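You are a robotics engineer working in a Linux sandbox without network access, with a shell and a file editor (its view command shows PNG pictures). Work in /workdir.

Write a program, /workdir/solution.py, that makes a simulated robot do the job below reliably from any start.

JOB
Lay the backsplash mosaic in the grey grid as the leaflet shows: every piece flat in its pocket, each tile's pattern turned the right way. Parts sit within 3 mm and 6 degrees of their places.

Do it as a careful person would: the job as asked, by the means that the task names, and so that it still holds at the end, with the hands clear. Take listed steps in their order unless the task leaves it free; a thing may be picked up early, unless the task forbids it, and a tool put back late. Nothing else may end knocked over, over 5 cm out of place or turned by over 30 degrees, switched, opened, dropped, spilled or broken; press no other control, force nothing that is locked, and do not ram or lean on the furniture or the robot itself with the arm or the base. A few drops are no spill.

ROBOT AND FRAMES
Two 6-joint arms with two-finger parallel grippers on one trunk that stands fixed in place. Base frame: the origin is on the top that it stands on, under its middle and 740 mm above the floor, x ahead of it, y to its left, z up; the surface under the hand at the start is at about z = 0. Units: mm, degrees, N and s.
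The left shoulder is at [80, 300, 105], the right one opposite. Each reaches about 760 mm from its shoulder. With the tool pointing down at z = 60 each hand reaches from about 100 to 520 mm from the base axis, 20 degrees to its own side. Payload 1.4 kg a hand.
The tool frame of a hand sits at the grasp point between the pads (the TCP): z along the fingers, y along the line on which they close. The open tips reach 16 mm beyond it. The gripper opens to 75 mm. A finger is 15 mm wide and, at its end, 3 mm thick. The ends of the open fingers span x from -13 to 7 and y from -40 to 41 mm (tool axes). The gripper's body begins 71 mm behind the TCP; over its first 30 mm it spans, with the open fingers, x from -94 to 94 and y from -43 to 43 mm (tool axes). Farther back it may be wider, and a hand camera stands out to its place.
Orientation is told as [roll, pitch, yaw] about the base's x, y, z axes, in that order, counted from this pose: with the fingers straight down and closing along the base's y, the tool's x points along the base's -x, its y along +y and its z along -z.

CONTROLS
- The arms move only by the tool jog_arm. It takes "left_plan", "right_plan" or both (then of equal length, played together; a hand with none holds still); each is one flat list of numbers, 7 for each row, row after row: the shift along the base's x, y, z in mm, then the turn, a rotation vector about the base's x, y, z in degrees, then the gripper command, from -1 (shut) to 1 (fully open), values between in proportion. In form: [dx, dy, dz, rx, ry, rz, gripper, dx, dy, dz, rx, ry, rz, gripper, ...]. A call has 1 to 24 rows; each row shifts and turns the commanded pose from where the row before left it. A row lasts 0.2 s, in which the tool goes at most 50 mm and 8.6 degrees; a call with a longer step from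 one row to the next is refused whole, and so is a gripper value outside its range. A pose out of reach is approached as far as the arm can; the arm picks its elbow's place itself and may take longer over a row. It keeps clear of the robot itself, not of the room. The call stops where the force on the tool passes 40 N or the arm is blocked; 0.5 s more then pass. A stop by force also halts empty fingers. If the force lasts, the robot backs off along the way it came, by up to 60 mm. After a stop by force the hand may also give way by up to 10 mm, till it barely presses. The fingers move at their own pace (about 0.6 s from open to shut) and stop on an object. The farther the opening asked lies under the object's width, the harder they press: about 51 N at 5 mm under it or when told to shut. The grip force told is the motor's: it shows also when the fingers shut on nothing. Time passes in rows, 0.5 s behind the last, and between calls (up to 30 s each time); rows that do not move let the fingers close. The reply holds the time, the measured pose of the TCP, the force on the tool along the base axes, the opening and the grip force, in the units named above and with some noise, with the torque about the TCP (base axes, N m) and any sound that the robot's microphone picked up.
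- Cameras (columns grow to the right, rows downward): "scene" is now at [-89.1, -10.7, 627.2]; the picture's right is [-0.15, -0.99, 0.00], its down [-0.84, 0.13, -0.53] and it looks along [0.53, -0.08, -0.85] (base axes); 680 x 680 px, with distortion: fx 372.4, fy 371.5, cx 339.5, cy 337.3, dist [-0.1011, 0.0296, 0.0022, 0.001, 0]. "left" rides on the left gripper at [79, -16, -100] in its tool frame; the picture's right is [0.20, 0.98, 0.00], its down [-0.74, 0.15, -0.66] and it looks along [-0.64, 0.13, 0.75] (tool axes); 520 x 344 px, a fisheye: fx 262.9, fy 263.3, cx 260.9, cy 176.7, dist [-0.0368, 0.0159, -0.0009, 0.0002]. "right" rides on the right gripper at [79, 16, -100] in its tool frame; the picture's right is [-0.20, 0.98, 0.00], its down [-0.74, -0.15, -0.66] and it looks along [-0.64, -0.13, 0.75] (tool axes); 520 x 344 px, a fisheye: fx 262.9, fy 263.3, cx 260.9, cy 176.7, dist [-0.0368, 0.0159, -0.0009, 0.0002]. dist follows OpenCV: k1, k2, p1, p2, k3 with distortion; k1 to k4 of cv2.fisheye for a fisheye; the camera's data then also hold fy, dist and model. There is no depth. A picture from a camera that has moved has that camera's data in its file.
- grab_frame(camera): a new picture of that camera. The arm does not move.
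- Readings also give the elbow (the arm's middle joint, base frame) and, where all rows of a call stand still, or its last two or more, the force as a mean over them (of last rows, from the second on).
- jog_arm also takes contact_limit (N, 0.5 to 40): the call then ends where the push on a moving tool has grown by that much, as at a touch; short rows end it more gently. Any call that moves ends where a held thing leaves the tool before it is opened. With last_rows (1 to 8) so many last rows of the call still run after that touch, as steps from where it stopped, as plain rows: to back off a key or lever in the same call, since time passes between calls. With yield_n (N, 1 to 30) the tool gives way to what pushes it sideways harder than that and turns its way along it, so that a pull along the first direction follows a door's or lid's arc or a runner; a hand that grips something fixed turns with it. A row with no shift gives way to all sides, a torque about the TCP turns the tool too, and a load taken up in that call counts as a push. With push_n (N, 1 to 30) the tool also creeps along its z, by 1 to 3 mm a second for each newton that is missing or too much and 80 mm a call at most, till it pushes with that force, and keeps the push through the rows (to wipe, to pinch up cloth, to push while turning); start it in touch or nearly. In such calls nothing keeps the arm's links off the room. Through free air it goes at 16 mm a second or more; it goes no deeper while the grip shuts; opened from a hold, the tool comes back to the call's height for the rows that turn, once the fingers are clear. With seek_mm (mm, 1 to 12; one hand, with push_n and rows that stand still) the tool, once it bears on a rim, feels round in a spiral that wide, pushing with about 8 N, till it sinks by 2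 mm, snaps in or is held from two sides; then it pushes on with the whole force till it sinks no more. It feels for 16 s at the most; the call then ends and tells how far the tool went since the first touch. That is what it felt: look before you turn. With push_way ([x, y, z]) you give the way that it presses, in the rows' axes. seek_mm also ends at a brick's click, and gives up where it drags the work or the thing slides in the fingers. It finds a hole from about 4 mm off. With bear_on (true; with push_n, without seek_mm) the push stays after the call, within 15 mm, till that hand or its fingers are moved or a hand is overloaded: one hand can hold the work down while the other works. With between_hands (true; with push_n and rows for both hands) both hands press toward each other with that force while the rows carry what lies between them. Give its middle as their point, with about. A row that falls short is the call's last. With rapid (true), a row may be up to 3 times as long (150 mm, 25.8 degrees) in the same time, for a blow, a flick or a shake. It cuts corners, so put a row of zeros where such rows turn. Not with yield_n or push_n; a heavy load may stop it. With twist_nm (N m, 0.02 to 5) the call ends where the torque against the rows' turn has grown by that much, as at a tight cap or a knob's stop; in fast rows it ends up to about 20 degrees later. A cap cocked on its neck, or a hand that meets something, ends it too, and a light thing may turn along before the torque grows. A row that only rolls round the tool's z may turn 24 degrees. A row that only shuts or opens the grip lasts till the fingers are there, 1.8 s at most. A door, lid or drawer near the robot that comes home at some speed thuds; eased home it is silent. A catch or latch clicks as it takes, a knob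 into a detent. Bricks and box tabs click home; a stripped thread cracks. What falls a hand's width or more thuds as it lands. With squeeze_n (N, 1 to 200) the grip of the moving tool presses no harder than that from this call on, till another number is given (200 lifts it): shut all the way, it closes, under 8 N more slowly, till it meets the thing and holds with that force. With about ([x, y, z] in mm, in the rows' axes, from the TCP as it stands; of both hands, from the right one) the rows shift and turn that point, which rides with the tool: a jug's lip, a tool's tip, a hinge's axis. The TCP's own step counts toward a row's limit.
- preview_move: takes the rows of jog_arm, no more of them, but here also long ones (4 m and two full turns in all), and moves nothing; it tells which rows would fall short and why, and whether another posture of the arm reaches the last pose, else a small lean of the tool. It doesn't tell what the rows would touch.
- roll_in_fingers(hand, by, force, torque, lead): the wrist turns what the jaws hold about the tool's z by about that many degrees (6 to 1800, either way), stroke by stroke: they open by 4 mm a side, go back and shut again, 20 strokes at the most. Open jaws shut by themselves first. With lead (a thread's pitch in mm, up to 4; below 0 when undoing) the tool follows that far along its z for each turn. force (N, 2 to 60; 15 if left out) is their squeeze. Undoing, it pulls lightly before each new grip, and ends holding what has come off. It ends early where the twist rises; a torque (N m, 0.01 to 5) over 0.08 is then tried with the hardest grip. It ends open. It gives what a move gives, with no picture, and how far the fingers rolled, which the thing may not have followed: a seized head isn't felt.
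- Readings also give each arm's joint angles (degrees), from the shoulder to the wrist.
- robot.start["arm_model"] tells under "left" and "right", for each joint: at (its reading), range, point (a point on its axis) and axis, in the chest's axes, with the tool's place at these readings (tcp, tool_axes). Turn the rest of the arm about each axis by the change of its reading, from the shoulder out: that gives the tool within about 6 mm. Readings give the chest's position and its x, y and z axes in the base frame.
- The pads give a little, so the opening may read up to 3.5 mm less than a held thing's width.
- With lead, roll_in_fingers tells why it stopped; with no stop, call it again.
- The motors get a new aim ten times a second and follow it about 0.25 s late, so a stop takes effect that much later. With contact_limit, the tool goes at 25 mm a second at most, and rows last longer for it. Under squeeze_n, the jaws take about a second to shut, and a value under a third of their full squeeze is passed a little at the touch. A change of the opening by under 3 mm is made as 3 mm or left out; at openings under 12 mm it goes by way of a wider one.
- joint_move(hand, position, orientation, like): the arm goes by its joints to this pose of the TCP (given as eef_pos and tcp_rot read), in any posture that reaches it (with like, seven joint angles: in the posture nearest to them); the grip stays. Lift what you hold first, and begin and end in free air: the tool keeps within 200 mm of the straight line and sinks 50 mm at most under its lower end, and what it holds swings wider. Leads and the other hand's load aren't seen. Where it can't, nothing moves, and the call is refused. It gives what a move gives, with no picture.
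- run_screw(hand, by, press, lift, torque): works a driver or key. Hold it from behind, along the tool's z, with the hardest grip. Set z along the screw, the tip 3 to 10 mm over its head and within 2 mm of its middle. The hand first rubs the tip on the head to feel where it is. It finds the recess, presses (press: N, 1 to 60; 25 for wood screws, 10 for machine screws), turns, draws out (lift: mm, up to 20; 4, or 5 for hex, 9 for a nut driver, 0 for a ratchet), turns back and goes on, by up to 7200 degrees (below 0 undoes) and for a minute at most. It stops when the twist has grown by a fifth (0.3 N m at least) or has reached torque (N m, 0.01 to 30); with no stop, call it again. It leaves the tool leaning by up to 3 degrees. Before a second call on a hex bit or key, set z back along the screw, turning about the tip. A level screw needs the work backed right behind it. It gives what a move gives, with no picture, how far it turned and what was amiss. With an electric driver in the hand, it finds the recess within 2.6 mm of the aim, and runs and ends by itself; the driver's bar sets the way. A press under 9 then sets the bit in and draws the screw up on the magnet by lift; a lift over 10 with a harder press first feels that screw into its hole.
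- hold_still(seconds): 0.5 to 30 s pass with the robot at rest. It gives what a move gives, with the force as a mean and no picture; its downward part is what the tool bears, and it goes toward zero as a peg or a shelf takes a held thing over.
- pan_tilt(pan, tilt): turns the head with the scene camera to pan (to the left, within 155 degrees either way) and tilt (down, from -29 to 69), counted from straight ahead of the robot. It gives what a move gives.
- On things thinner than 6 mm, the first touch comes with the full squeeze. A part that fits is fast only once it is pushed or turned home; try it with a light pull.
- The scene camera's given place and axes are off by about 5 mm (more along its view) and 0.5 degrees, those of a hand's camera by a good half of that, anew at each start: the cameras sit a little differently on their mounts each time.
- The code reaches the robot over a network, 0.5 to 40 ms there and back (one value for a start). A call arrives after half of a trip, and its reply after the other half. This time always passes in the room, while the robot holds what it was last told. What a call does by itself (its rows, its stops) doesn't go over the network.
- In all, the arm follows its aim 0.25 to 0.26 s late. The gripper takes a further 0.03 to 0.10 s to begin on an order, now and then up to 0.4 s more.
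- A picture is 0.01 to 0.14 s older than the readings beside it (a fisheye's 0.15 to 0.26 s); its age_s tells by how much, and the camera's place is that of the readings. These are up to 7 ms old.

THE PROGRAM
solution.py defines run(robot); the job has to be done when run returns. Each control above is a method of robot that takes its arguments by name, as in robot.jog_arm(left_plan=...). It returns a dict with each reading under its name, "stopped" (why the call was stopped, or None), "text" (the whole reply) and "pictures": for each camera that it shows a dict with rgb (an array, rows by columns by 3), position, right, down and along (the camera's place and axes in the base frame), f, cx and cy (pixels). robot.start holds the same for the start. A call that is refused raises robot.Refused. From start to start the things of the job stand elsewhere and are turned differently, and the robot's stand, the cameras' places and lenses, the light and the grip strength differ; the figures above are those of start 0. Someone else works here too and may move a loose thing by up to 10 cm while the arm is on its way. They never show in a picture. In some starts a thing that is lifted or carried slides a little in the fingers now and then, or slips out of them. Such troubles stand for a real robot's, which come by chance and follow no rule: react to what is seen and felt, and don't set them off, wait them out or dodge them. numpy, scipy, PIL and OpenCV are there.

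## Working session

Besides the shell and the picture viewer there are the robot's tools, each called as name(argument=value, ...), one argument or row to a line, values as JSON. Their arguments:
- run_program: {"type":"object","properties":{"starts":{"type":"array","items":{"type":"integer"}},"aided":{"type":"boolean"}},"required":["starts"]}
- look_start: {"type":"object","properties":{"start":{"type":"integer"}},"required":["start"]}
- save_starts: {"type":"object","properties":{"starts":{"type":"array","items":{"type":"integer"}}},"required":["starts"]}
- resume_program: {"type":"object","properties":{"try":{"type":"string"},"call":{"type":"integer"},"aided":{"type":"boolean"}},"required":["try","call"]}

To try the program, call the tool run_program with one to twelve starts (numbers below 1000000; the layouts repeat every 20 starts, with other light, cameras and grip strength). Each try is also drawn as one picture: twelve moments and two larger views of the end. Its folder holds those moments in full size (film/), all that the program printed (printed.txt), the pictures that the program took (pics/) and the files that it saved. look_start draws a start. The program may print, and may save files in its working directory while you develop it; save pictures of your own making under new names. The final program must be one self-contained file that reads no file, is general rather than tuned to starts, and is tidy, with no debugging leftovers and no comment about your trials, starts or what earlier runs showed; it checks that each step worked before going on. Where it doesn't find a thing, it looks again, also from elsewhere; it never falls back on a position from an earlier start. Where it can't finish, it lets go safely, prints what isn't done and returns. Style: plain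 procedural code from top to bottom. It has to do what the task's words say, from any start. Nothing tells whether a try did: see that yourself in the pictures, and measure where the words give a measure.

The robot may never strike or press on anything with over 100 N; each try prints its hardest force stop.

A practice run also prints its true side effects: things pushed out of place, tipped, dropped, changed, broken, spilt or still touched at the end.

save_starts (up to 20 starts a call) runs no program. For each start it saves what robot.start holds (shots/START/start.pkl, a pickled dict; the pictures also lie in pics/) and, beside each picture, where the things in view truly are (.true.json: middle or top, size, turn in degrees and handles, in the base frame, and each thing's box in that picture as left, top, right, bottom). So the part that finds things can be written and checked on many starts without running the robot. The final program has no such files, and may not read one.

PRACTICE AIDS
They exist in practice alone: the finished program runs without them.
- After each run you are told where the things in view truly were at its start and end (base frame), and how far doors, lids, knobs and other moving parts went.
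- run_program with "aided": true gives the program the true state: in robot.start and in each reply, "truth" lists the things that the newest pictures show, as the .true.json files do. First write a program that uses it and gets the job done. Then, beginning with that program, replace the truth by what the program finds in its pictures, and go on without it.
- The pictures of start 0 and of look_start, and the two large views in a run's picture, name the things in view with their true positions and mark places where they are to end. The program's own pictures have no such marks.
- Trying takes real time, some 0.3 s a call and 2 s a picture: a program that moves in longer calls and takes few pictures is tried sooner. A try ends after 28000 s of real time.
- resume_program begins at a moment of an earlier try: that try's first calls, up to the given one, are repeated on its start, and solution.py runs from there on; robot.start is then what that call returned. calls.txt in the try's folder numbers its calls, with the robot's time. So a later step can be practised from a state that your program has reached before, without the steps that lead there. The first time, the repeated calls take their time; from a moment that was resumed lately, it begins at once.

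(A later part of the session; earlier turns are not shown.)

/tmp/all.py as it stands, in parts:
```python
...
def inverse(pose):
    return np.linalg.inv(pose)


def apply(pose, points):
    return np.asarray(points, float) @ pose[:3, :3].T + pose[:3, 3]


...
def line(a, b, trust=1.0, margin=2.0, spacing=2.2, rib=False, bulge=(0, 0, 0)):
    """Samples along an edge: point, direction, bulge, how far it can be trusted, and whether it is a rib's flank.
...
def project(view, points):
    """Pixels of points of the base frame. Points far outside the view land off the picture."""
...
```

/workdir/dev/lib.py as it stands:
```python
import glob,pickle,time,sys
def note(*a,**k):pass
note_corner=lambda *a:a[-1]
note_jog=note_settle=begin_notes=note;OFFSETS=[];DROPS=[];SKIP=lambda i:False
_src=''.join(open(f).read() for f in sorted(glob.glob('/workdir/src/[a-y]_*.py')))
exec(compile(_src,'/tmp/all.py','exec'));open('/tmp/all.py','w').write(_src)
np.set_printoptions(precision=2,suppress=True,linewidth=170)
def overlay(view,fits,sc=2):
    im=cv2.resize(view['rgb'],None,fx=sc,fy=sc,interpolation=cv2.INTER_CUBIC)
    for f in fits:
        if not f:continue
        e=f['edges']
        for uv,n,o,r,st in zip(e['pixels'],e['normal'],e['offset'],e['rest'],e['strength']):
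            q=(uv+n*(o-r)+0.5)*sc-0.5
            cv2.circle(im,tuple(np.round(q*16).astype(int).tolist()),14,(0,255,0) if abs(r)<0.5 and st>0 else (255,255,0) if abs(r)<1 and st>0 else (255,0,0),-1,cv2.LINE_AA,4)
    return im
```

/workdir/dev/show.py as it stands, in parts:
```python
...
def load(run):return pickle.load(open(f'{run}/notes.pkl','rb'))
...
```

```bash
cd /workdir; cp runs/019_start0/hand.pkl keep/hand2.pkl; cat > dev/z8.py <<'E'
import sys;sys.path.insert(0,'dev')
from lib import *
out=pickle.load(open('keep/hand2.pkl','rb'));ims=[];sc=3.2
for v,T,gap,ok in out:
    c=project(v,apply(T,(-10,0,-50)));x0,y0=int(c[0])-78,max(0,int(c[1])-90)
    im=cv2.resize(np.clip(255*(v['rgb'][y0:y0+180,x0:x0+156]/255.)**0.6,0,255).astype(np.uint8),None,fx=sc,fy=sc,interpolation=cv2.INTER_CUBIC)
    def P(p):return tuple(((project(v,apply(T,p))-(x0,y0)+0.5)*sc-0.5).round().astype(int).tolist())
    s=np.sign(apply(inverse(T),v['pose'][:3,3])[1])
    for z,col in ((-45,(255,0,0)),(-55,(0,255,0)),(-71,(255,255,0))):
        cv2.line(im,P((7,s*gap/2,z)),P((-94,s*gap/2,z)),col,1,cv2.LINE_AA)
    cv2.line(im,P((-7,s*gap/2,16)),P((-48,s*gap/2,-40)),(255,0,255),1,cv2.LINE_AA)
    ims.append(im)
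cv2.imwrite('pics/a.png',np.hstack(ims)[...,::-1])
E
OMP_NUM_THREADS=1 python3 dev/z8.py
```

```text
(no output)
```

View /workdir/pics/a.png

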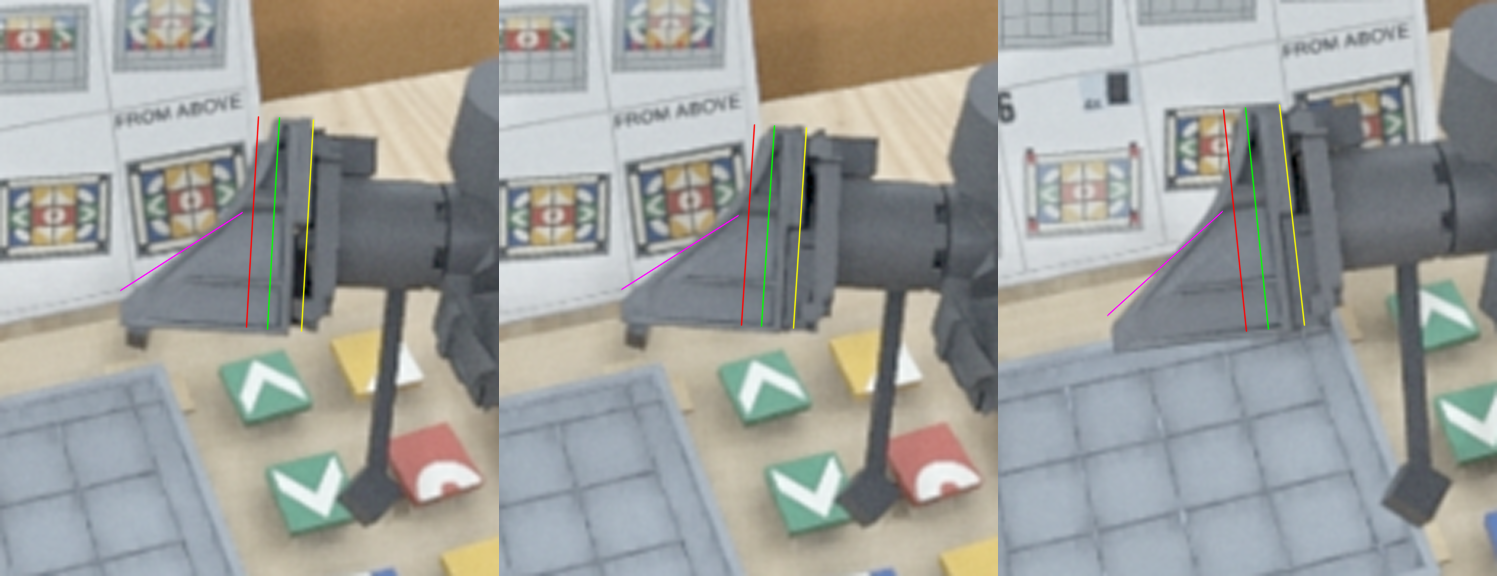

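```bash
cd /workdir && wc -l src/*.py && cat src/a_base.py
```

```text
  271 src/a_base.py
  325 src/b_vision.py
  404 src/c_arm.py
  716 src/d_job.py
 1716 total
"""Lay the backsplash mosaic of the leaflet in the grey grid.

The head camera finds the grid and the pieces. Each arm is then calibrated on the grid with its hand
camera, and every piece is picked, lowered into its pocket and checked under that camera.
Poses are 4 x 4 matrices in the base frame; units are mm and degrees.
"""
from functools import lru_cache
from itertools import combinations, permutations, product

import cv2
import numpy as np
from scipy.fft import irfft2, next_fast_len, rfft2
from scipy.ndimage import gaussian_filter1d
from scipy.optimize import linear_sum_assignment, lsq_linear
from scipy.spatial.transform import Rotation

# The things of the job. A piece's frame lies in the middle of its top face, the grid's on its floor.
TILES = ('blue', 'yellow', 'green', 'red')
STRIPS = ('long', 'short')
CORNERS = ('corner', 'toppled')  # a corner piece that stands, and one that lies on its side
SIZE = {'long': (204, 16, 15), 'short': (152, 16, 15), 'corner': (16, 16, 19), 'toppled': (19, 16, 16),
        **{kind: (48, 48, 10) for kind in TILES}}
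TILE_ROUNDING, CORNER_ROUNDING = 0.8, 1.5
STRIP_RIM = np.array([0.3, 0.3, 1.4])  # how far in and down from its edges a strip's bright top seems to end
SYMMETRY = {'grid': 180, 'long': 180, 'short': 180, 'corner': 90, 'toppled': 180, **{kind: 360 for kind in TILES}}
COLOUR = {'blue': (45, 80, 160), 'yellow': (215, 165, 45), 'green': (50, 135, 90), 'red': (175, 55, 50),
          'long': (220, 218, 205), 'short': (220, 218, 205), 'corner': (45, 45, 48), 'toppled': (45, 45, 48),
          'grid': (115, 130, 145), 'leaflet': (185, 190, 198), 'white': (225, 225, 215), 'wood': (180, 158, 115)}
SIDE_LIGHT = (0.64, 0.59, 0.48)
BOARD, STAND, FLOOR, RIM = 12.0, 19.0, 16.0, 21.0
GRID_INSIDE, GRID_OUTSIDE, BOARD_OUTSIDE = (99.0, 125.1), (105.8, 131.9), (160, 435)
RIBS_X, RIBS_Y = (-78, -26, 26, 78), (-104, -52, 0, 52, 104)
LEAFLET, LEAFLET_TILT = (150, 211), 60

# The leaflet's steps: kind, place in the grid and turn of each piece.
STEPS = (
    (('blue', 52, 78, 180), ('yellow', 52, 26, 180), ('yellow', 52, -26, 90), ('blue', 52, -78, 90)),
    (('green', 0, 78, 0), ('red', 0, 26, 180), ('red', 0, -26, 0), ('green', 0, -78, 180)),
    (('blue', -52, 78, -90), ('yellow', -52, 26, -90), ('yellow', -52, -26, 0), ('blue', -52, -78, 0)),
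    (('short', 0, 114, 0), ('short', 0, -114, 0), ('long', 88, 0, 90), ('long', -88, 0, 90)),
    (('corner', 88, 114, 0), ('corner', 88, -114, 0), ('corner', -88, 114, 0), ('corner', -88, -114, 0)),
)

# The hand, in tool axes. A finger's points are x, distance outward from its pad, and z.
DOWN = np.diag([-1.0, 1.0, -1.0])
OPEN = 75.0
FINGER_EDGES = (((6.02, 2.92, 16), (6.54, 7.42, -11.71), 1), ((6.54, 7.42, -11.71), (6.64, 21.13, -45), 1),
                ((-6.89, 0, 16), (-47.9, 0, -40), -1), ((6.02, 0, 16), (-6.89, 0, 16), -1))
FINGER_PARTS = (((6, 0, 16), (6, 3, 16), (-7, 0, 16), (-7, 3, 16),
                 (7, 0, -12), (7, 7.5, -12), (-27, 0, -12), (-27, 6, -12)),
                ((7, 0, -12), (7, 7.5, -12), (-27, 0, -12), (-27, 6, -12), (7, 0, -48), (7, 26, -48),
                 (-52, 0, -48), (7, 0, -75), (7, 26, -75), (-52, 0, -75)))
HAND_CORNERS = [(x, side * y, z) for side in (-1, 1)
                for x, y, z in ((94, 43, -71), (-94, 43, -71), (105, 40, -115), (0, 60, -45), (-20, 72, -70))]
TIP = (-0.4, 0, 16)
JOINTS = [0, 1, 3, 4, 5, 6]
LAG = np.array([0.07, 0.22, 0.1, 0.33, 0.4, 0.55])  # by how much friction holds each joint back

# Heights: of the hand over a piece while it looks, and of a carried piece's underside.
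HOVER, CARRY = 45, 47


# ---------------------------------------------------------------- geometry

def pose_of(place=(0, 0, 0), turn=(0, 0, 0)):
    """The pose with this place and this rotation vector."""
    pose = np.eye(4)
    pose[:3, :3] = Rotation.from_rotvec(np.radians(turn)).as_matrix()
    pose[:3, 3] = place
    return pose


def pose_with_axes(place, axes):
    return pose_of(place, Rotation.from_matrix(np.transpose(axes)).as_rotvec(degrees=True))


def level_pose(place, yaw):
    return pose_of(place, (0, 0, yaw))


def inverse(pose):
    return np.linalg.inv(pose)


def apply(pose, points):
    return np.asarray(points, float) @ pose[:3, :3].T + pose[:3, 3]


def difference(a, b):
    """Shift and rotation vector that lead from pose b to pose a."""
    turn = Rotation.from_matrix(a[:3, :3] @ b[:3, :3].T).as_rotvec()
    return np.r_[a[:3, 3] - b[:3, 3], np.degrees(turn)]


def motion_about(pivot, change):
    """The motion that shifts the pivot by change[:3] and turns about it by change[3:]."""
    motion = pose_of(turn=change[3:])
    motion[:3, 3] = pivot + change[:3] - motion[:3, :3] @ pivot
    return motion


def raised(pose, height):
    return pose_of((0, 0, height)) @ pose


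def turned_towards(pose, reference, period):
    """The pose turned about its own z by whole periods, to come nearest to the reference."""
    turn = yaw_of(inverse(reference) @ pose)
    return pose @ level_pose((0, 0, 0), wrapped(turn, period) - turn)


def yaw_of(pose):
    return np.degrees(np.arctan2(pose[1, 0], pose[0, 0]))


def tilt_of(pose):
    return np.degrees(np.arccos(np.clip(pose[2, 2], -1, 1)))


def wrapped(angle, period=360):
    return (angle + period / 2) % period - period / 2


def unit(vectors):
    return vectors / (np.linalg.norm(vectors, axis=-1, keepdims=True) + 1e-12)


def filled(corners, steps):
    """Points along all the lines between these corners."""
    corners = np.array(corners, float)
    return np.vstack([(corners[:, None] * (steps - k) + corners * k).reshape(-1, 3) / steps for k in range(1, steps // 2 + 1)])


def spread(*sigmas):
    return np.diag(np.square(sigmas, dtype=float))


# ---------------------------------------------------------------- what the things look like

def is_white(kind, x, y):
    """Where a tile's pattern is white."""
    if kind == 'blue':
        return np.abs(np.hypot(x - 24, y - 24) - 26.15) < 9.75
    if kind == 'red':
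        return np.abs(np.hypot(x, y - 24) - 13.7) < 7.1
    if kind == 'yellow':
        return x + y > 6.05
    if kind == 'green':
        return (np.abs(x) < 20.1) & (y < 20 - 1.25 * np.abs(x)) & (y > 4.05 - 1.205 * np.abs(x))
    return np.zeros(np.shape(x), bool)


@lru_cache(None)
def blocks(kind):
    """The boxes that a thing is made of, as lowest and highest corner."""
    if kind == 'leaflet':
        return [(-np.r_[LEAFLET, 0.5], np.r_[LEAFLET, 0])]
    if kind != 'grid':
        x, y, z = np.array(SIZE[kind]) * (0.5, 0.5, 1)
        return [(np.array([-x, -y, -z]), np.array([x, y, 0]))]
    (ix, iy), (ox, oy), rim = GRID_INSIDE, GRID_OUTSIDE, RIM - FLOOR
    corners = [((-ox, -oy, BOARD - FLOOR), (ox, oy, 0))]
    for s in (-1, 1):
        corners += [((s * ix, -oy, 0), (s * ox, oy, rim)), ((-ix, s * iy, 0), (ix, s * oy, rim))]
    return [(np.minimum(a, b), np.maximum(a, b)) for a, b in corners]


def line(a, b, trust=1.0, margin=2.0, spacing=2.2, rib=False, bulge=(0, 0, 0)):
    """Samples along an edge: point, direction, bulge, how far it can be trusted, and whether it is a rib's flank.

    The points of a rounded edge lie on its axis, and the bulge leads from there to the middle of the rounding.
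    """
    a, b = np.array(a, float), np.array(b, float)
    length, way = np.linalg.norm(b - a), unit(b - a)
    along = np.linspace(margin, length - margin, max(3, int(length / spacing)))
    return np.c_[a + along[:, None] * way, np.tile(np.r_[way, bulge, trust, rib], (len(along), 1))]


def rectangle(x, y, z, trust=1.0, spacing=2.2):
    corners = [(x, y, z), (-x, y, z), (-x, -y, z), (x, -y, z)]
    return [line(corners[i - 1], corners[i], trust, spacing=spacing) for i in range(4)]


def arc(x, y, radius, first, last, count):
    a = np.radians(np.linspace(first, last, count))
    return np.c_[x + radius * np.cos(a), y + radius * np.sin(a), 0 * a, -np.sin(a), np.cos(a),
                 np.tile((0, 0, 0, 0, 1, 0), (count, 1))]


@lru_cache(None)
def outline(kind):
    """Samples of all the edges of a thing. Edges at its foot lie in shadow and are trusted less."""
    if kind == 'grid':
        rim = RIM - FLOOR
        edges = rectangle(*GRID_OUTSIDE, rim, 1, 4) + rectangle(*GRID_INSIDE, rim, 0.9, 4)
        edges += rectangle(*GRID_OUTSIDE, BOARD - FLOOR, 0.1, 4)
        for s in (-1, 1):
            edges += [line((x + s, -104 * s, 1.65), (x + s, 104 * s, 1.65), 0.4, 5, 6, True) for x in RIBS_X]
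            edges += [line((78 * s, y + s, 1.65), (-78 * s, y + s, 1.65), 0.4, 5, 6, True) for y in RIBS_Y]
        return np.vstack(edges)
    if kind == 'leaflet':
        return np.vstack(rectangle(*LEAFLET, 0, 1, 8))
    if kind in STRIPS:
        x, y, z = np.array(SIZE[kind]) * (0.5, 0.5, 0) - STRIP_RIM
        return np.vstack([line((s * x, -y, z), (s * x, y, z), 1, 2.5, 1) for s in (-1, 1)]
                         + [line((-x, s * y, z), (x, s * y, z), 1, 4, 3.5) for s in (-1, 1)])
    half, middle, edges = np.array(SIZE[kind]) / 2 - TILE_ROUNDING, (0, 0, -SIZE[kind][2] / 2), []
    for axis, i, j in product(range(3), (-1, 1), (-1, 1)):
        way, side = np.roll((1, 0, 0), axis), np.roll((0, i, j), axis)
        edges.append(line(middle + half * (side - way), middle + half * (side + way), (0.15, 0.4, 1)[side[2] + 1],
                          1.2, 2.2 if half @ way > 10 else 1.2, bulge=TILE_ROUNDING * unit(side)))
    if kind == 'blue':
        edges += [arc(24, 24, 16.4, 188, 262, 10), arc(24, 24, 35.9, 184, 266, 22)]
    if kind == 'red':
        edges += [arc(0, 24, 6.6, 195, 345, 10), arc(0, 24, 20.8, 186, 354, 28)]
    if kind == 'yellow':
        edges += [line((-17.95, 24, 0), (24, -17.95, 0), margin=4)]
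    if kind == 'green':
        for side in (-20.1, 20.1):
            edges += [line((0, 20, 0), (side, -5.1, 0)), line((0, 4.05, 0), (side, -20.2, 0), margin=3),
                      line((side, -5.1, 0), (side, -20.2, 0), margin=3)]
    return np.vstack(edges)


@lru_cache(None)
def probes(kind):
    """For each half of each border of a corner piece's faces: five rows of points that lead inward, and the normal."""
    half, rows, normals = np.array(SIZE[kind]) / 2, [], []
    for (up, out, along), i, j, k in product(permutations(np.eye(3)), (-1, 1), (-1, 1), (-1, 1)):
        across = out @ half - np.array([1.3, 2.1, 3.1, 4.1, 5.1])[:, None, None]
        lengths = (along @ half - 2.2) * np.array([0.2, 0.55, 0.9])[:, None]
        rows.append(i * up * half + j * out * across + k * along * lengths - (0, 0, half[2]))
        normals.append(i * up)
    return np.array(rows), np.array(normals)


def footprint(kind):
    """Points all over a piece's underside."""
    return np.mgrid[-0.4:0.5:0.2, -0.4:0.5:0.2, -1:0].reshape(3, -1).T * SIZE[kind]


def trace(eye, rays, things):
    """For each ray from the eye: the index of the thing that it meets (or -1), the colour and the distance."""
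    who, far = np.full(len(rays), -1), np.full(len(rays), 1e9)
    colour = np.tile(np.array(COLOUR['wood'], float), (len(rays), 1))
    for index, thing in enumerate(things):
        kind, back = thing['kind'], inverse(thing['pose'])
        origin, ways = apply(back, eye), rays @ back[:3, :3].T
        near = np.flatnonzero(origin @ origin - (ways @ origin) ** 2 < np.sum(np.square(blocks(kind)[0][0])) + 99)
        ways = np.where(np.abs(ways[near]) < 1e-9, 1e-9, ways[near])
        for low, high in blocks(kind) if len(near) else ():
            t1, t2 = (low - origin) / ways, (high - origin) / ways
            entries = np.minimum(t1, t2)
            t = entries.max(1)
            hit = (t < np.maximum(t1, t2).min(1)) & (t > 0) & (t < far[near])
            face, point = entries[hit].argmax(1), origin + ways[hit] * t[hit, None]
            shade = np.where(face[:, None] == 2, 1, 0.6 if kind == 'grid' else SIDE_LIGHT) * COLOUR[kind]
            shade[(face == 2) & (point[:, 2] > -1) & is_white(kind, point[:, 0], point[:, 1])] = COLOUR['white']
            who[near[hit]], colour[near[hit]], far[near[hit]] = index, shade, t[hit]
    return who, colour, far


def heights_under(points, things):
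    """Height of the highest of the things, or else of the board or the table, at each point."""
    eye = np.r_[points[:, :2].mean(0), 1e4]
    rays = unit(points - eye)
    far = trace(eye, rays, things)[2]
    on_board = (np.abs(apply(inverse(things[0]['pose']), points)[:, :2]) < BOARD_OUTSIDE).all(1)
    return np.maximum(eye[2] + far * rays[:, 2], BOARD * on_board)
```

```bash
cd /workdir && cat src/b_vision.py
```

```text
# ---------------------------------------------------------------- pictures

def view_of(picture):
    """A picture with the pose that its camera reports and a map of the pixels that can be used."""
    pose = pose_with_axes(picture['position'], [picture['right'], picture['down'], picture['along']])
    image = picture['rgb'].astype(np.float32)
    return dict(picture, pose=pose, image=image, clear=np.ones(image.shape[:2], np.uint8))


def project(view, points):
    """Pixels of points of the base frame. Points far outside the view land off the picture."""
    x, y, z = np.moveaxis(apply(inverse(view['pose']), points), -1, 0)
    k, off_axis = view['dist'], np.hypot(x, y) + 1e-9
    if view['model'] == 'fisheye':
        angle = np.minimum(np.arctan2(off_axis, z), 1.5)
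        scale = angle * np.polyval([k[3], k[2], k[1], k[0], 1], angle ** 2) / off_axis
        u, v = x * scale, y * scale
    else:
        z = np.maximum(z, off_axis / 2)
        x, y = x / z, y / z
        r2 = x * x + y * y
        scale = np.polyval([k[4], k[1], k[0], 1], r2)
        u = x * scale + 2 * k[2] * x * y + k[3] * (r2 + 2 * x * x)
        v = y * scale + 2 * k[3] * x * y + k[2] * (r2 + 2 * y * y)
    return np.stack([view['f'] * u + view['cx'], view['fy'] * v + view['cy']], -1)


def sample(image, pixels, method=cv2.INTER_LINEAR):
    return cv2.remap(image, pixels.astype(np.float32), None, method)


def disc(radius):
    return cv2.getStructuringElement(cv2.MORPH_ELLIPSE, (2 * radius + 1, 2 * radius + 1))


def finger_hulls(gap):
    """Points all over each convex part of the two fingers, in tool axes."""
    parts = [(np.array(part) + (0, gap / 2, 0)) * (1, side, 1) for part in FINGER_PARTS for side in (-1, 1)]
    return [filled(part, 3) for part in parts]


def mask_hand(view, mount, gap):
    """Strike the fingers, the gripper and the fisheye's dark corners from the usable pixels."""
    hidden = np.zeros_like(view['clear'])
    for points in finger_hulls(gap):
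        pixels = project(dict(view, pose=mount), points).round().astype(np.int32)
        cv2.fillConvexPoly(hidden, cv2.convexHull(pixels), 1)
    rows, columns = np.indices(hidden.shape)
    hidden[(np.hypot(columns - view['cx'], rows - view['cy']) > view['f']) | (rows > view['cy'] + 105)] = 1
    hidden[:1], hidden[:, :1], hidden[:, -1:] = 1, 1, 1
    view['clear'] = 1 - cv2.dilate(hidden, disc(3))


def tones(colours):
    """Brightness and two hues on a log scale, where light and colour cast only add a constant."""
    mix = np.array([[0.2, 0.2, 0.2], [1, -1, 0], [0.35, 0.35, -0.7]])
    return (np.log(np.maximum(colours, 0) + 15) @ mix.T).astype(np.float32)


def strip_faults(view, kind, pose):
    """In how many ways this isn't such a strip: it is whiter than either side, and goes on as far as its kind does."""
    along = np.r_[8:70:12, SIZE['long'][0] / 2 - np.array([12, 9, 6])]
    rows = [[(side * x, y, 0) for x in along] for y in (0, -24, 24) for side in (-1, 1)]
    pixels = project(view, apply(pose, rows))
    middle, left, right = tones(sample(view['image'], pixels))[..., 2].reshape(3, 2, -1)
    clear = sample(view['clear'], pixels, cv2.INTER_NEAREST).reshape(3, 2, -1) > 0
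    goes_on = np.median(middle[:, -3:], 1) < np.median(middle[:, :-3]) + 0.08
    whiter = (np.minimum(left, right) > middle + 0.04)[clear.all(0)]
    return np.where(clear[0, :, -3:].all(1), goes_on != (kind == 'long'), 0.2).sum() + (whiter.sum() < 0.4 * len(whiter))


def search(view, kind, centre, radius):
    """Level poses near the centre at which the picture looks like a thing of this kind: (score, pose), best first."""
    size = 2 * np.array(GRID_OUTSIDE) if kind == 'grid' else SIZE[kind][:2]
    length, eye = np.hypot(*size), view['pose'][:3, 3]
    step = 1.5 if kind in CORNERS else 2 if kind in TILES else 3 if kind in STRIPS else 5
    margin, reach = 5 if kind in CORNERS else 4, int(radius / step)
    half = int((length / 2 + 15) / step) + margin

    def plane(n):
        return np.asarray(centre) + step * np.moveaxis(np.mgrid[-n:n + 1, -n:n + 1, 0:1], 0, -1)[:, :, 0]

    def spectrum(a):
        return rfft2(a.astype(np.float32), shape, axes=(0, 1))

    def sums(product):
        return irfft2(product, shape, axes=(0, 1))[:2 * reach + 1, :2 * reach + 1]

    pixels = project(view, plane(half + reach))
    shape = (next_fast_len(len(pixels), True),) * 2
    blur = max(0.3, 0.4 * step * view['f'] / np.linalg.norm(eye - centre))
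    image = tones(sample(cv2.GaussianBlur(view['image'], None, blur), pixels))
    clear = sample(view['clear'], pixels, cv2.INTER_NEAREST)
    f_clear, f_image = spectrum(clear), spectrum(clear[..., None] * image)
    f_square = spectrum(clear * (image ** 2).sum(2))
    rays = unit(plane(half) - eye).reshape(-1, 3)
    yaws = np.arange(0, SYMMETRY[kind], 15 if length < 100 else 3) - 90
    scores = []
    for yaw in yaws:
        who, colour, _ = trace(eye, rays, [dict(kind=kind, pose=level_pose(centre, yaw))])
        body = (who == 0).astype(np.uint8).reshape(2 * half + 1, -1)
        weight = body + cv2.dilate(body, disc(margin))
        model = tones(cv2.GaussianBlur(colour.reshape(*body.shape, 3), None, 0.6))
        f_weight, f_model = spectrum(weight).conj(), spectrum(weight[..., None] * model).conj()
        count = np.maximum(sums(f_clear * f_weight), 1)
        seen, expected = sums(f_image * f_weight[..., None]), sums(f_clear[..., None] * f_model)
        both = sums((f_image * f_model).sum(2)) - (seen * expected).sum(2) / count
        in_image = sums(f_square * f_weight) - (seen ** 2).sum(2) / count
        in_model = sums(f_clear * spectrum(weight * (model ** 2).sum(2)).conj()) - (expected ** 2).sum(2) / count
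        in_model = np.maximum(in_model, 0.1)
        scale = np.sqrt(np.maximum(in_image, 0.15 * in_model) * in_model)
        scores.append(both / scale * np.clip(count / weight.sum() / 0.3 - 1, 0, 1))
    best, turn = np.max(scores, 0).astype(np.float32), yaws[np.argmax(scores, 0)]
    peaks = np.argwhere((best >= cv2.dilate(best, disc(3))) & (best > 0.35))
    found = [(float(best[i, j]), level_pose(plane(reach)[i, j], turn[i, j])) for i, j in peaks]
    if kind in STRIPS:
        found = [(score - 0.25 * strip_faults(view, kind, pose), pose) for score, pose in found]
    return sorted(found, key=lambda match: -match[0])[:6]


def edge_pixels(view, points, ways, across):
    """Pixels of edge samples, and the edges' normals in the picture on the side of 'across'."""
    pixels = project(view, points)
    tangent = unit(project(view, points + 0.2 * ways) - pixels)
    normal = np.c_[-tangent[:, 1], tangent[:, 0]]
    return pixels, normal * np.sign(((project(view, points + 0.2 * across) - pixels) * normal).sum(1))[:, None]


def edge_samples(eye, thing):
    """A thing's edge samples in the base frame: point, direction, depth in its box, trust, and whether it is a rib's."""
    samples, pose = outline(thing['kind']), thing['pose']
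    points, ways, bulge = apply(pose, samples[:, :3]), samples[:, 3:6] @ pose[:3, :3].T, samples[:, 6:9] @ pose[:3, :3].T
    # A rounded edge is seen where the rays graze it, or else as a crease along its middle.
    across, radius = unit(np.cross(points - eye, ways)), np.linalg.norm(bulge, axis=1)
    sideways, forward = (across * bulge).sum(1), (np.cross(across, ways) * bulge).sum(1)
    angle = np.degrees(np.arctan2(np.abs(sideways), forward)) * (radius > 0)
    points = points + np.where(angle[:, None] < 45, bulge, across * (np.sign(sideways) * radius)[:, None])
    depth = 0.45 * radius + np.linalg.norm(STRIP_RIM) * (thing['kind'] in STRIPS)
    # A face that is seen very obliquely mirrors the background, so its far edge doesn't show.
    return np.c_[points, ways, depth, samples[:, 9:]][angle < 120]


def visible_edges(view, things, chosen):
    """The edge samples of the chosen things that show in the picture and can't be mistaken for their neighbours."""
    eye = view['pose'][:3, 3]
    parts = [edge_samples(eye, things[index]) for index in chosen]
    samples = np.c_[np.vstack(parts), np.repeat(chosen, [len(part) for part in parts])]
    samples = samples[sample(view['clear'], project(view, samples[None, :, :3]), cv2.INTER_NEAREST)[0] > 0]
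    if len(samples) == 0:
        return dict(points=samples)
    points, ways, (depth, trust, rib, owner) = samples[:, :3], samples[:, 3:6], samples[:, 6:].T
    rays, distance = unit(points - eye), np.linalg.norm(points - eye, axis=1)
    across = np.cross(rays, ways)
    steps = np.array([-5, -2.5, -0.15, 0, 0.15, 2.5, 5])[:, None]
    fan = unit(rays + (steps / view['f'] + np.sign(steps) * depth / distance)[..., None] * unit(across))
    who, colour, far = (a.reshape(7, len(rays), *a.shape[1:]) for a in trace(eye, fan.reshape(-1, 3), things))
    # Beside a piece, the grid's floor lies in shadow.
    colour[(who == 0) & (owner > 0) & (eye[2] + far * fan[..., 2] < RIM - 0.5)] *= 0.5
    change, beside = colour[4] - colour[2], np.diff(colour, axis=0)[[0, 1, 4, 5]]
    contrast = np.linalg.norm(change, axis=1)
    distinct = ((np.linalg.norm(beside[1:3], axis=2) < 0.5 * contrast).all(0)
                & ((beside * change).sum(2) < 0.6 * contrast ** 2).all(0) & (contrast > 40))
    shows = (far[3] > distance - 4) & (who[[2, 4]] == owner).any(0) & (np.linalg.norm(across, axis=1) > 0.25)
    keep = shows & np.where(rib, (who[1:6] == owner).all(0) & (across[:, 2] < 0.25 * rays[:, 2]), distinct)
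    pixels, normal = edge_pixels(view, points[keep], ways[keep], unit(across[keep]))
    trust = trust * np.where((owner > 0) & (len(chosen) > 1), 0.3, 1)
    return dict(points=points[keep], pixels=pixels, normal=normal, trust=trust[keep], rib=rib[keep] > 0,
                owner=owner[keep],  # DEBUG
                before=colour[2][keep], after=colour[4][keep], inner=(who[2] == who[4])[keep])


def measure_edges(view, edges, reach):
    """How far along its normal each edge lies from where it is expected, in pixels, and how strong it is."""
    def slope(profile):
        return (profile[:, 4:] + profile[:, 3:-1] - profile[:, 1:-3] - profile[:, :-4]) / 2

    steps, normal = np.arange(-reach - 2, reach + 2.1, 0.5), edges['normal']
    pixels = edges['pixels'][:, None] + steps[:, None] * normal[:, None]
    tangent = np.c_[-normal[:, 1], normal[:, 0]][:, None]
    profile = np.mean([sample(view['image'], pixels + t * tangent, cv2.INTER_CUBIC) for t in (-1.2, 0, 1.2)], 0)
    profile, steps, rows = np.maximum(profile, 0), steps[2:-2], np.arange(len(normal))
    before, after = edges['before'], edges['after']
    change = unit(after) - unit(before)
    same_hue = np.linalg.norm(change, axis=1) < 0.16
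    plain = same_hue | (np.maximum(before[:, 2], after[:, 2]) > 200)
    change[plain] = (after - before)[plain] * (0.6, 0.8, 1)
    # A rib's flank shows as a dark line, which is a rising edge of the profile's slope.
    rib = edges['rib']
    profile[rib], change[rib] = np.maximum(128 + 5 * gaussian_filter1d(profile[rib], 2.5, axis=1, order=1), 0), 1
    score = (slope(profile) * unit(change)[:, None]).sum(2)
    # Which of a thing's own faces is the brighter depends on the light.
    crease = same_hue & edges['inner'] & ~rib
    score[crease] = np.maximum(score[crease], -0.7 * score[crease])
    middle = score[:, 2:-2]
    peaks = np.where((middle >= score[:, 1:-3]) & (middle > score[:, 3:-1]) & (middle > 3), middle, 0)
    at = np.argmax(peaks * np.exp(-0.5 * (steps[2:-2] / (reach + 0.5)) ** 2), axis=1)
    strength = peaks[rows, at]

    # Blur acts on the light itself, so the exact place is taken with the gamma undone.
    light = slope((profile / 255) ** 2.2)
    light = (light * unit(light[rows, at + 2])[:, None]).sum(2)
    at = at + 1 + np.argmax([light[rows, at + k] for k in (1, 2, 3)], axis=0)
    a, b, c = light[rows, at - 1], light[rows, at], light[rows, at + 1]
    return steps[at] + np.clip(0.25 * (a - c) / np.minimum(a - 2 * b + c, -1e-9), -0.75, 0.75), strength


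def edge_equations(view, edges, reach, pivot):
    """For each edge sample: how it moves with a motion about the pivot, its offset, strength and trust."""
    points = edges['points']
    if len(points) == 0:
        return np.zeros((0, 9))
    moved = project(view, points + 0.1 * np.eye(3)[:, None]) - edges['pixels']
    gradient = (moved * edges['normal']).sum(2).T / 0.1
    offset, strength = measure_edges(view, edges, reach)
    return np.c_[gradient, np.radians(np.cross(points - pivot, gradient)), offset, strength, edges['trust']]


def align(views, edges_after, pivot, covariance, reaches, start=np.zeros(6)):
    """The motion about the pivot that brings a model's edges onto those of the pictures.

    edges_after(view, motion) gives the model's edge samples; the covariance tells how far it may be expected to move.
    Gives the motion, its remaining covariance and the number and share of the edges that were found, or None.
    """
    x, prior = np.array(start, float), np.linalg.inv(covariance)
    for reach in reaches:
        edges = [edges_after(view, motion_about(pivot, x)) for view in views]
        table = np.vstack([edge_equations(*seen, reach, pivot + x[:3]) for seen in zip(views, edges)])
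        if len(table) < 6:
            return None
        design, (offset, strength, trust) = table[:, :6], table[:, 6:].T
        # Neighbouring samples share their errors, hence the large variance of a single one.
        certainty = trust / (0.8 ** 2 + (10 / (strength + 1e-3)) ** 2)
        # From afar, only the clearest edges can be told from their neighbours.
        certainty *= trust == 1 if reach > 6 else 1
        change = np.zeros(6)
        for width in np.geomspace(reach, max(0.6, reach / 4), 5):
            weight = certainty / (1 + ((offset - design @ change) / width) ** 2) ** 2
            information = design.T @ (design * weight[:, None]) + prior
            change = np.linalg.solve(information, design.T @ (weight * offset) - prior @ x)
        x = x + change
    found = (np.abs(offset - design @ change) < 1) & (strength > 0)
    return dict(motion=motion_about(pivot, x), covariance=np.linalg.inv(information), count=int(found.sum()),
                edges=dict(offset=offset, rest=offset - design @ change, strength=strength, **{k: np.concatenate([e[k] for e in edges if k in e]) for k in ('pixels', 'normal', 'trust')}, view=np.repeat([v.get('number', 0) for v in views], [len(e['points']) for e in edges])), x=x,  # DEBUG
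                share=np.average(found, weights=trust))


def align_things(views, things, chosen, pivot, covariance, reaches, start=np.zeros(6)):
    """Align the chosen things as one rigid group, while the others only hide and back them."""
    def edges_after(view, motion):
        moved = [dict(t, pose=motion @ t['pose']) if i in chosen else t for i, t in enumerate(things)]
        return visible_edges(view, moved, chosen)

    return align(views, edges_after, pivot, covariance, reaches, start)


def corner_scores(views, kind, turns, places):
    """How well a corner piece fits the pictures at each of these poses: about 1 where it lies, and below 0.5 elsewhere.

    Its glossy faces mirror their surroundings, so all that is asked is that they are smooth and end at their borders.
    """
    (rows, normals), total, weights = probes(kind), 0, 2 * len(views)
    normals, borders = normals @ turns.transpose(0, 2, 1), rows[:, 0, 1] @ turns.transpose(0, 2, 1) + places[:, None]
    for view in views:
        facing = (normals * unit(view['pose'][:3, 3] - borders)).sum(2)
        weight = np.clip((facing - 0.15) / 0.35, 0, 1) * (0.3 + 0.7 * np.maximum(normals[..., 2], 0) ** 2)
        guess, border = np.nonzero(weight)
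        pixels = project(view, rows[border].reshape(-1, 15, 3) @ turns[guess].transpose(0, 2, 1) + places[guess, None])
        weight = weight[guess, border] * sample(view['clear'], pixels, cv2.INTER_NEAREST).all(1)
        profile = sample(view['tones'], pixels).reshape(-1, 5, 3, 3).mean(2)
        change = np.diff(profile, axis=1) * np.outer((1.25, 1, 1, 1), (27, 10, 14))
        # The rounded rim is mostly brighter than the face.
        change[:, 0, 0] *= np.where(change[:, 0, 0] > 0, 0.6, 1)
        busy = 1 - 1 / (1 + (change ** 2).sum(2))
        total = total + np.bincount(guess, weight * (busy[:, 0] - busy[:, 2:].mean(1)), len(places))
        weights = weights + np.bincount(guess, weight, len(places))
    return 2.7 * total / weights


def align_corner(views, things, kind, pose, covariance):
    """The pose near this one at which a corner piece fits best, and its score, by a random search that narrows down."""
    random, root, half = np.random.default_rng(0), np.linalg.cholesky(covariance), np.array(SIZE[kind]) / 2
    views = [dict(view, tones=cv2.GaussianBlur(tones(view['image']), None, 0.85)) for view in views]
    # Only on the grid is the height of the ground known well enough to keep the piece above it.
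    ground = heights_under(apply(pose, footprint(kind)), things).min()
    ground = ground - 0.2 if ground > BOARD else -np.inf
    stride = np.minimum(0.5, np.array([1.2, 1.2, 1.2, 6, 6, 5]) / np.sqrt(np.diag(covariance)))
    kept, scores = np.zeros((0, 6)), []
    tries = random.normal(size=(600, 6)) @ root.T * np.linspace(0, 1.2, 600)[:, None]
    for step in range(11):
        turns = Rotation.from_rotvec(tries[:, 3:], degrees=True).as_matrix() @ pose[:3, :3]
        height = turns[:, 2, 2] * half[2] + np.abs(turns[:, 2]) @ (half - CORNER_ROUNDING) + CORNER_ROUNDING
        tries[:, 2] = np.maximum(tries[:, 2], ground + height - pose[2, 3])
        unlikely = 0.005 * (np.linalg.solve(root, tries.T) ** 2).sum(0)
        scores = np.r_[scores, corner_scores(views, kind, turns, pose[:3, 3] + tries[:, :3]) - unlikely]
        best = np.argsort(-scores)[:int(3 + 30 * 0.7 ** step)]
        kept, scores = np.vstack([kept, tries])[best], scores[best]
        tries = random.choice(kept, 200) + random.normal(size=(200, 6)) @ root.T * stride * 0.76 ** step
    return motion_about(pose[:3, 3], kept[0]) @ pose, scores[0]


def find_mount(view, nominal):
    """The camera's true pose on the hand, from the outline of the open fingers, or None."""
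    view = dict(view, pose=nominal)
    parts = []
    for side in (-1, 1):
        for a, b, outward in FINGER_EDGES:
            a, b = (np.array([a, b]) + (0, OPEN / 2, 0)) * (1, side, 1)
            samples = line(a, b, 0.3 if a[2] - b[2] > 50 else 1)
            parts.append(np.c_[samples, np.tile((0, side * outward, 0), (len(samples), 1))])
        samples = line((6.02, side * OPEN / 2, 16), (6.02, side * (OPEN / 2 + 2.92), 16), margin=0.95)
        parts.append(np.c_[samples, np.tile((0, 0, 1), (len(samples), 1))])
    samples = np.vstack(parts)
    never = np.zeros(len(samples), bool)

    def edges_after(view, motion):
        points = apply(motion, samples[:, :3])
        pixels, normal = edge_pixels(view, points, samples[:, 3:6], samples[:, 11:])
        return dict(points=points, pixels=pixels, normal=normal, trust=samples[:, 9], rib=never, inner=never,
                    before=np.full(points.shape, 40.0), after=np.full(points.shape, 210.0))

    fit = align([view], edges_after, nominal[:3, 3], spread(3, 3, 3, 0.2, 0.2, 0.2), (20, 14, 8, 5, 3, 2, 2))
    note('mount', view, fit)  # DEBUG
    return inverse(fit['motion']) @ nominal if fit and fit['share'] > 0.6 else None
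```

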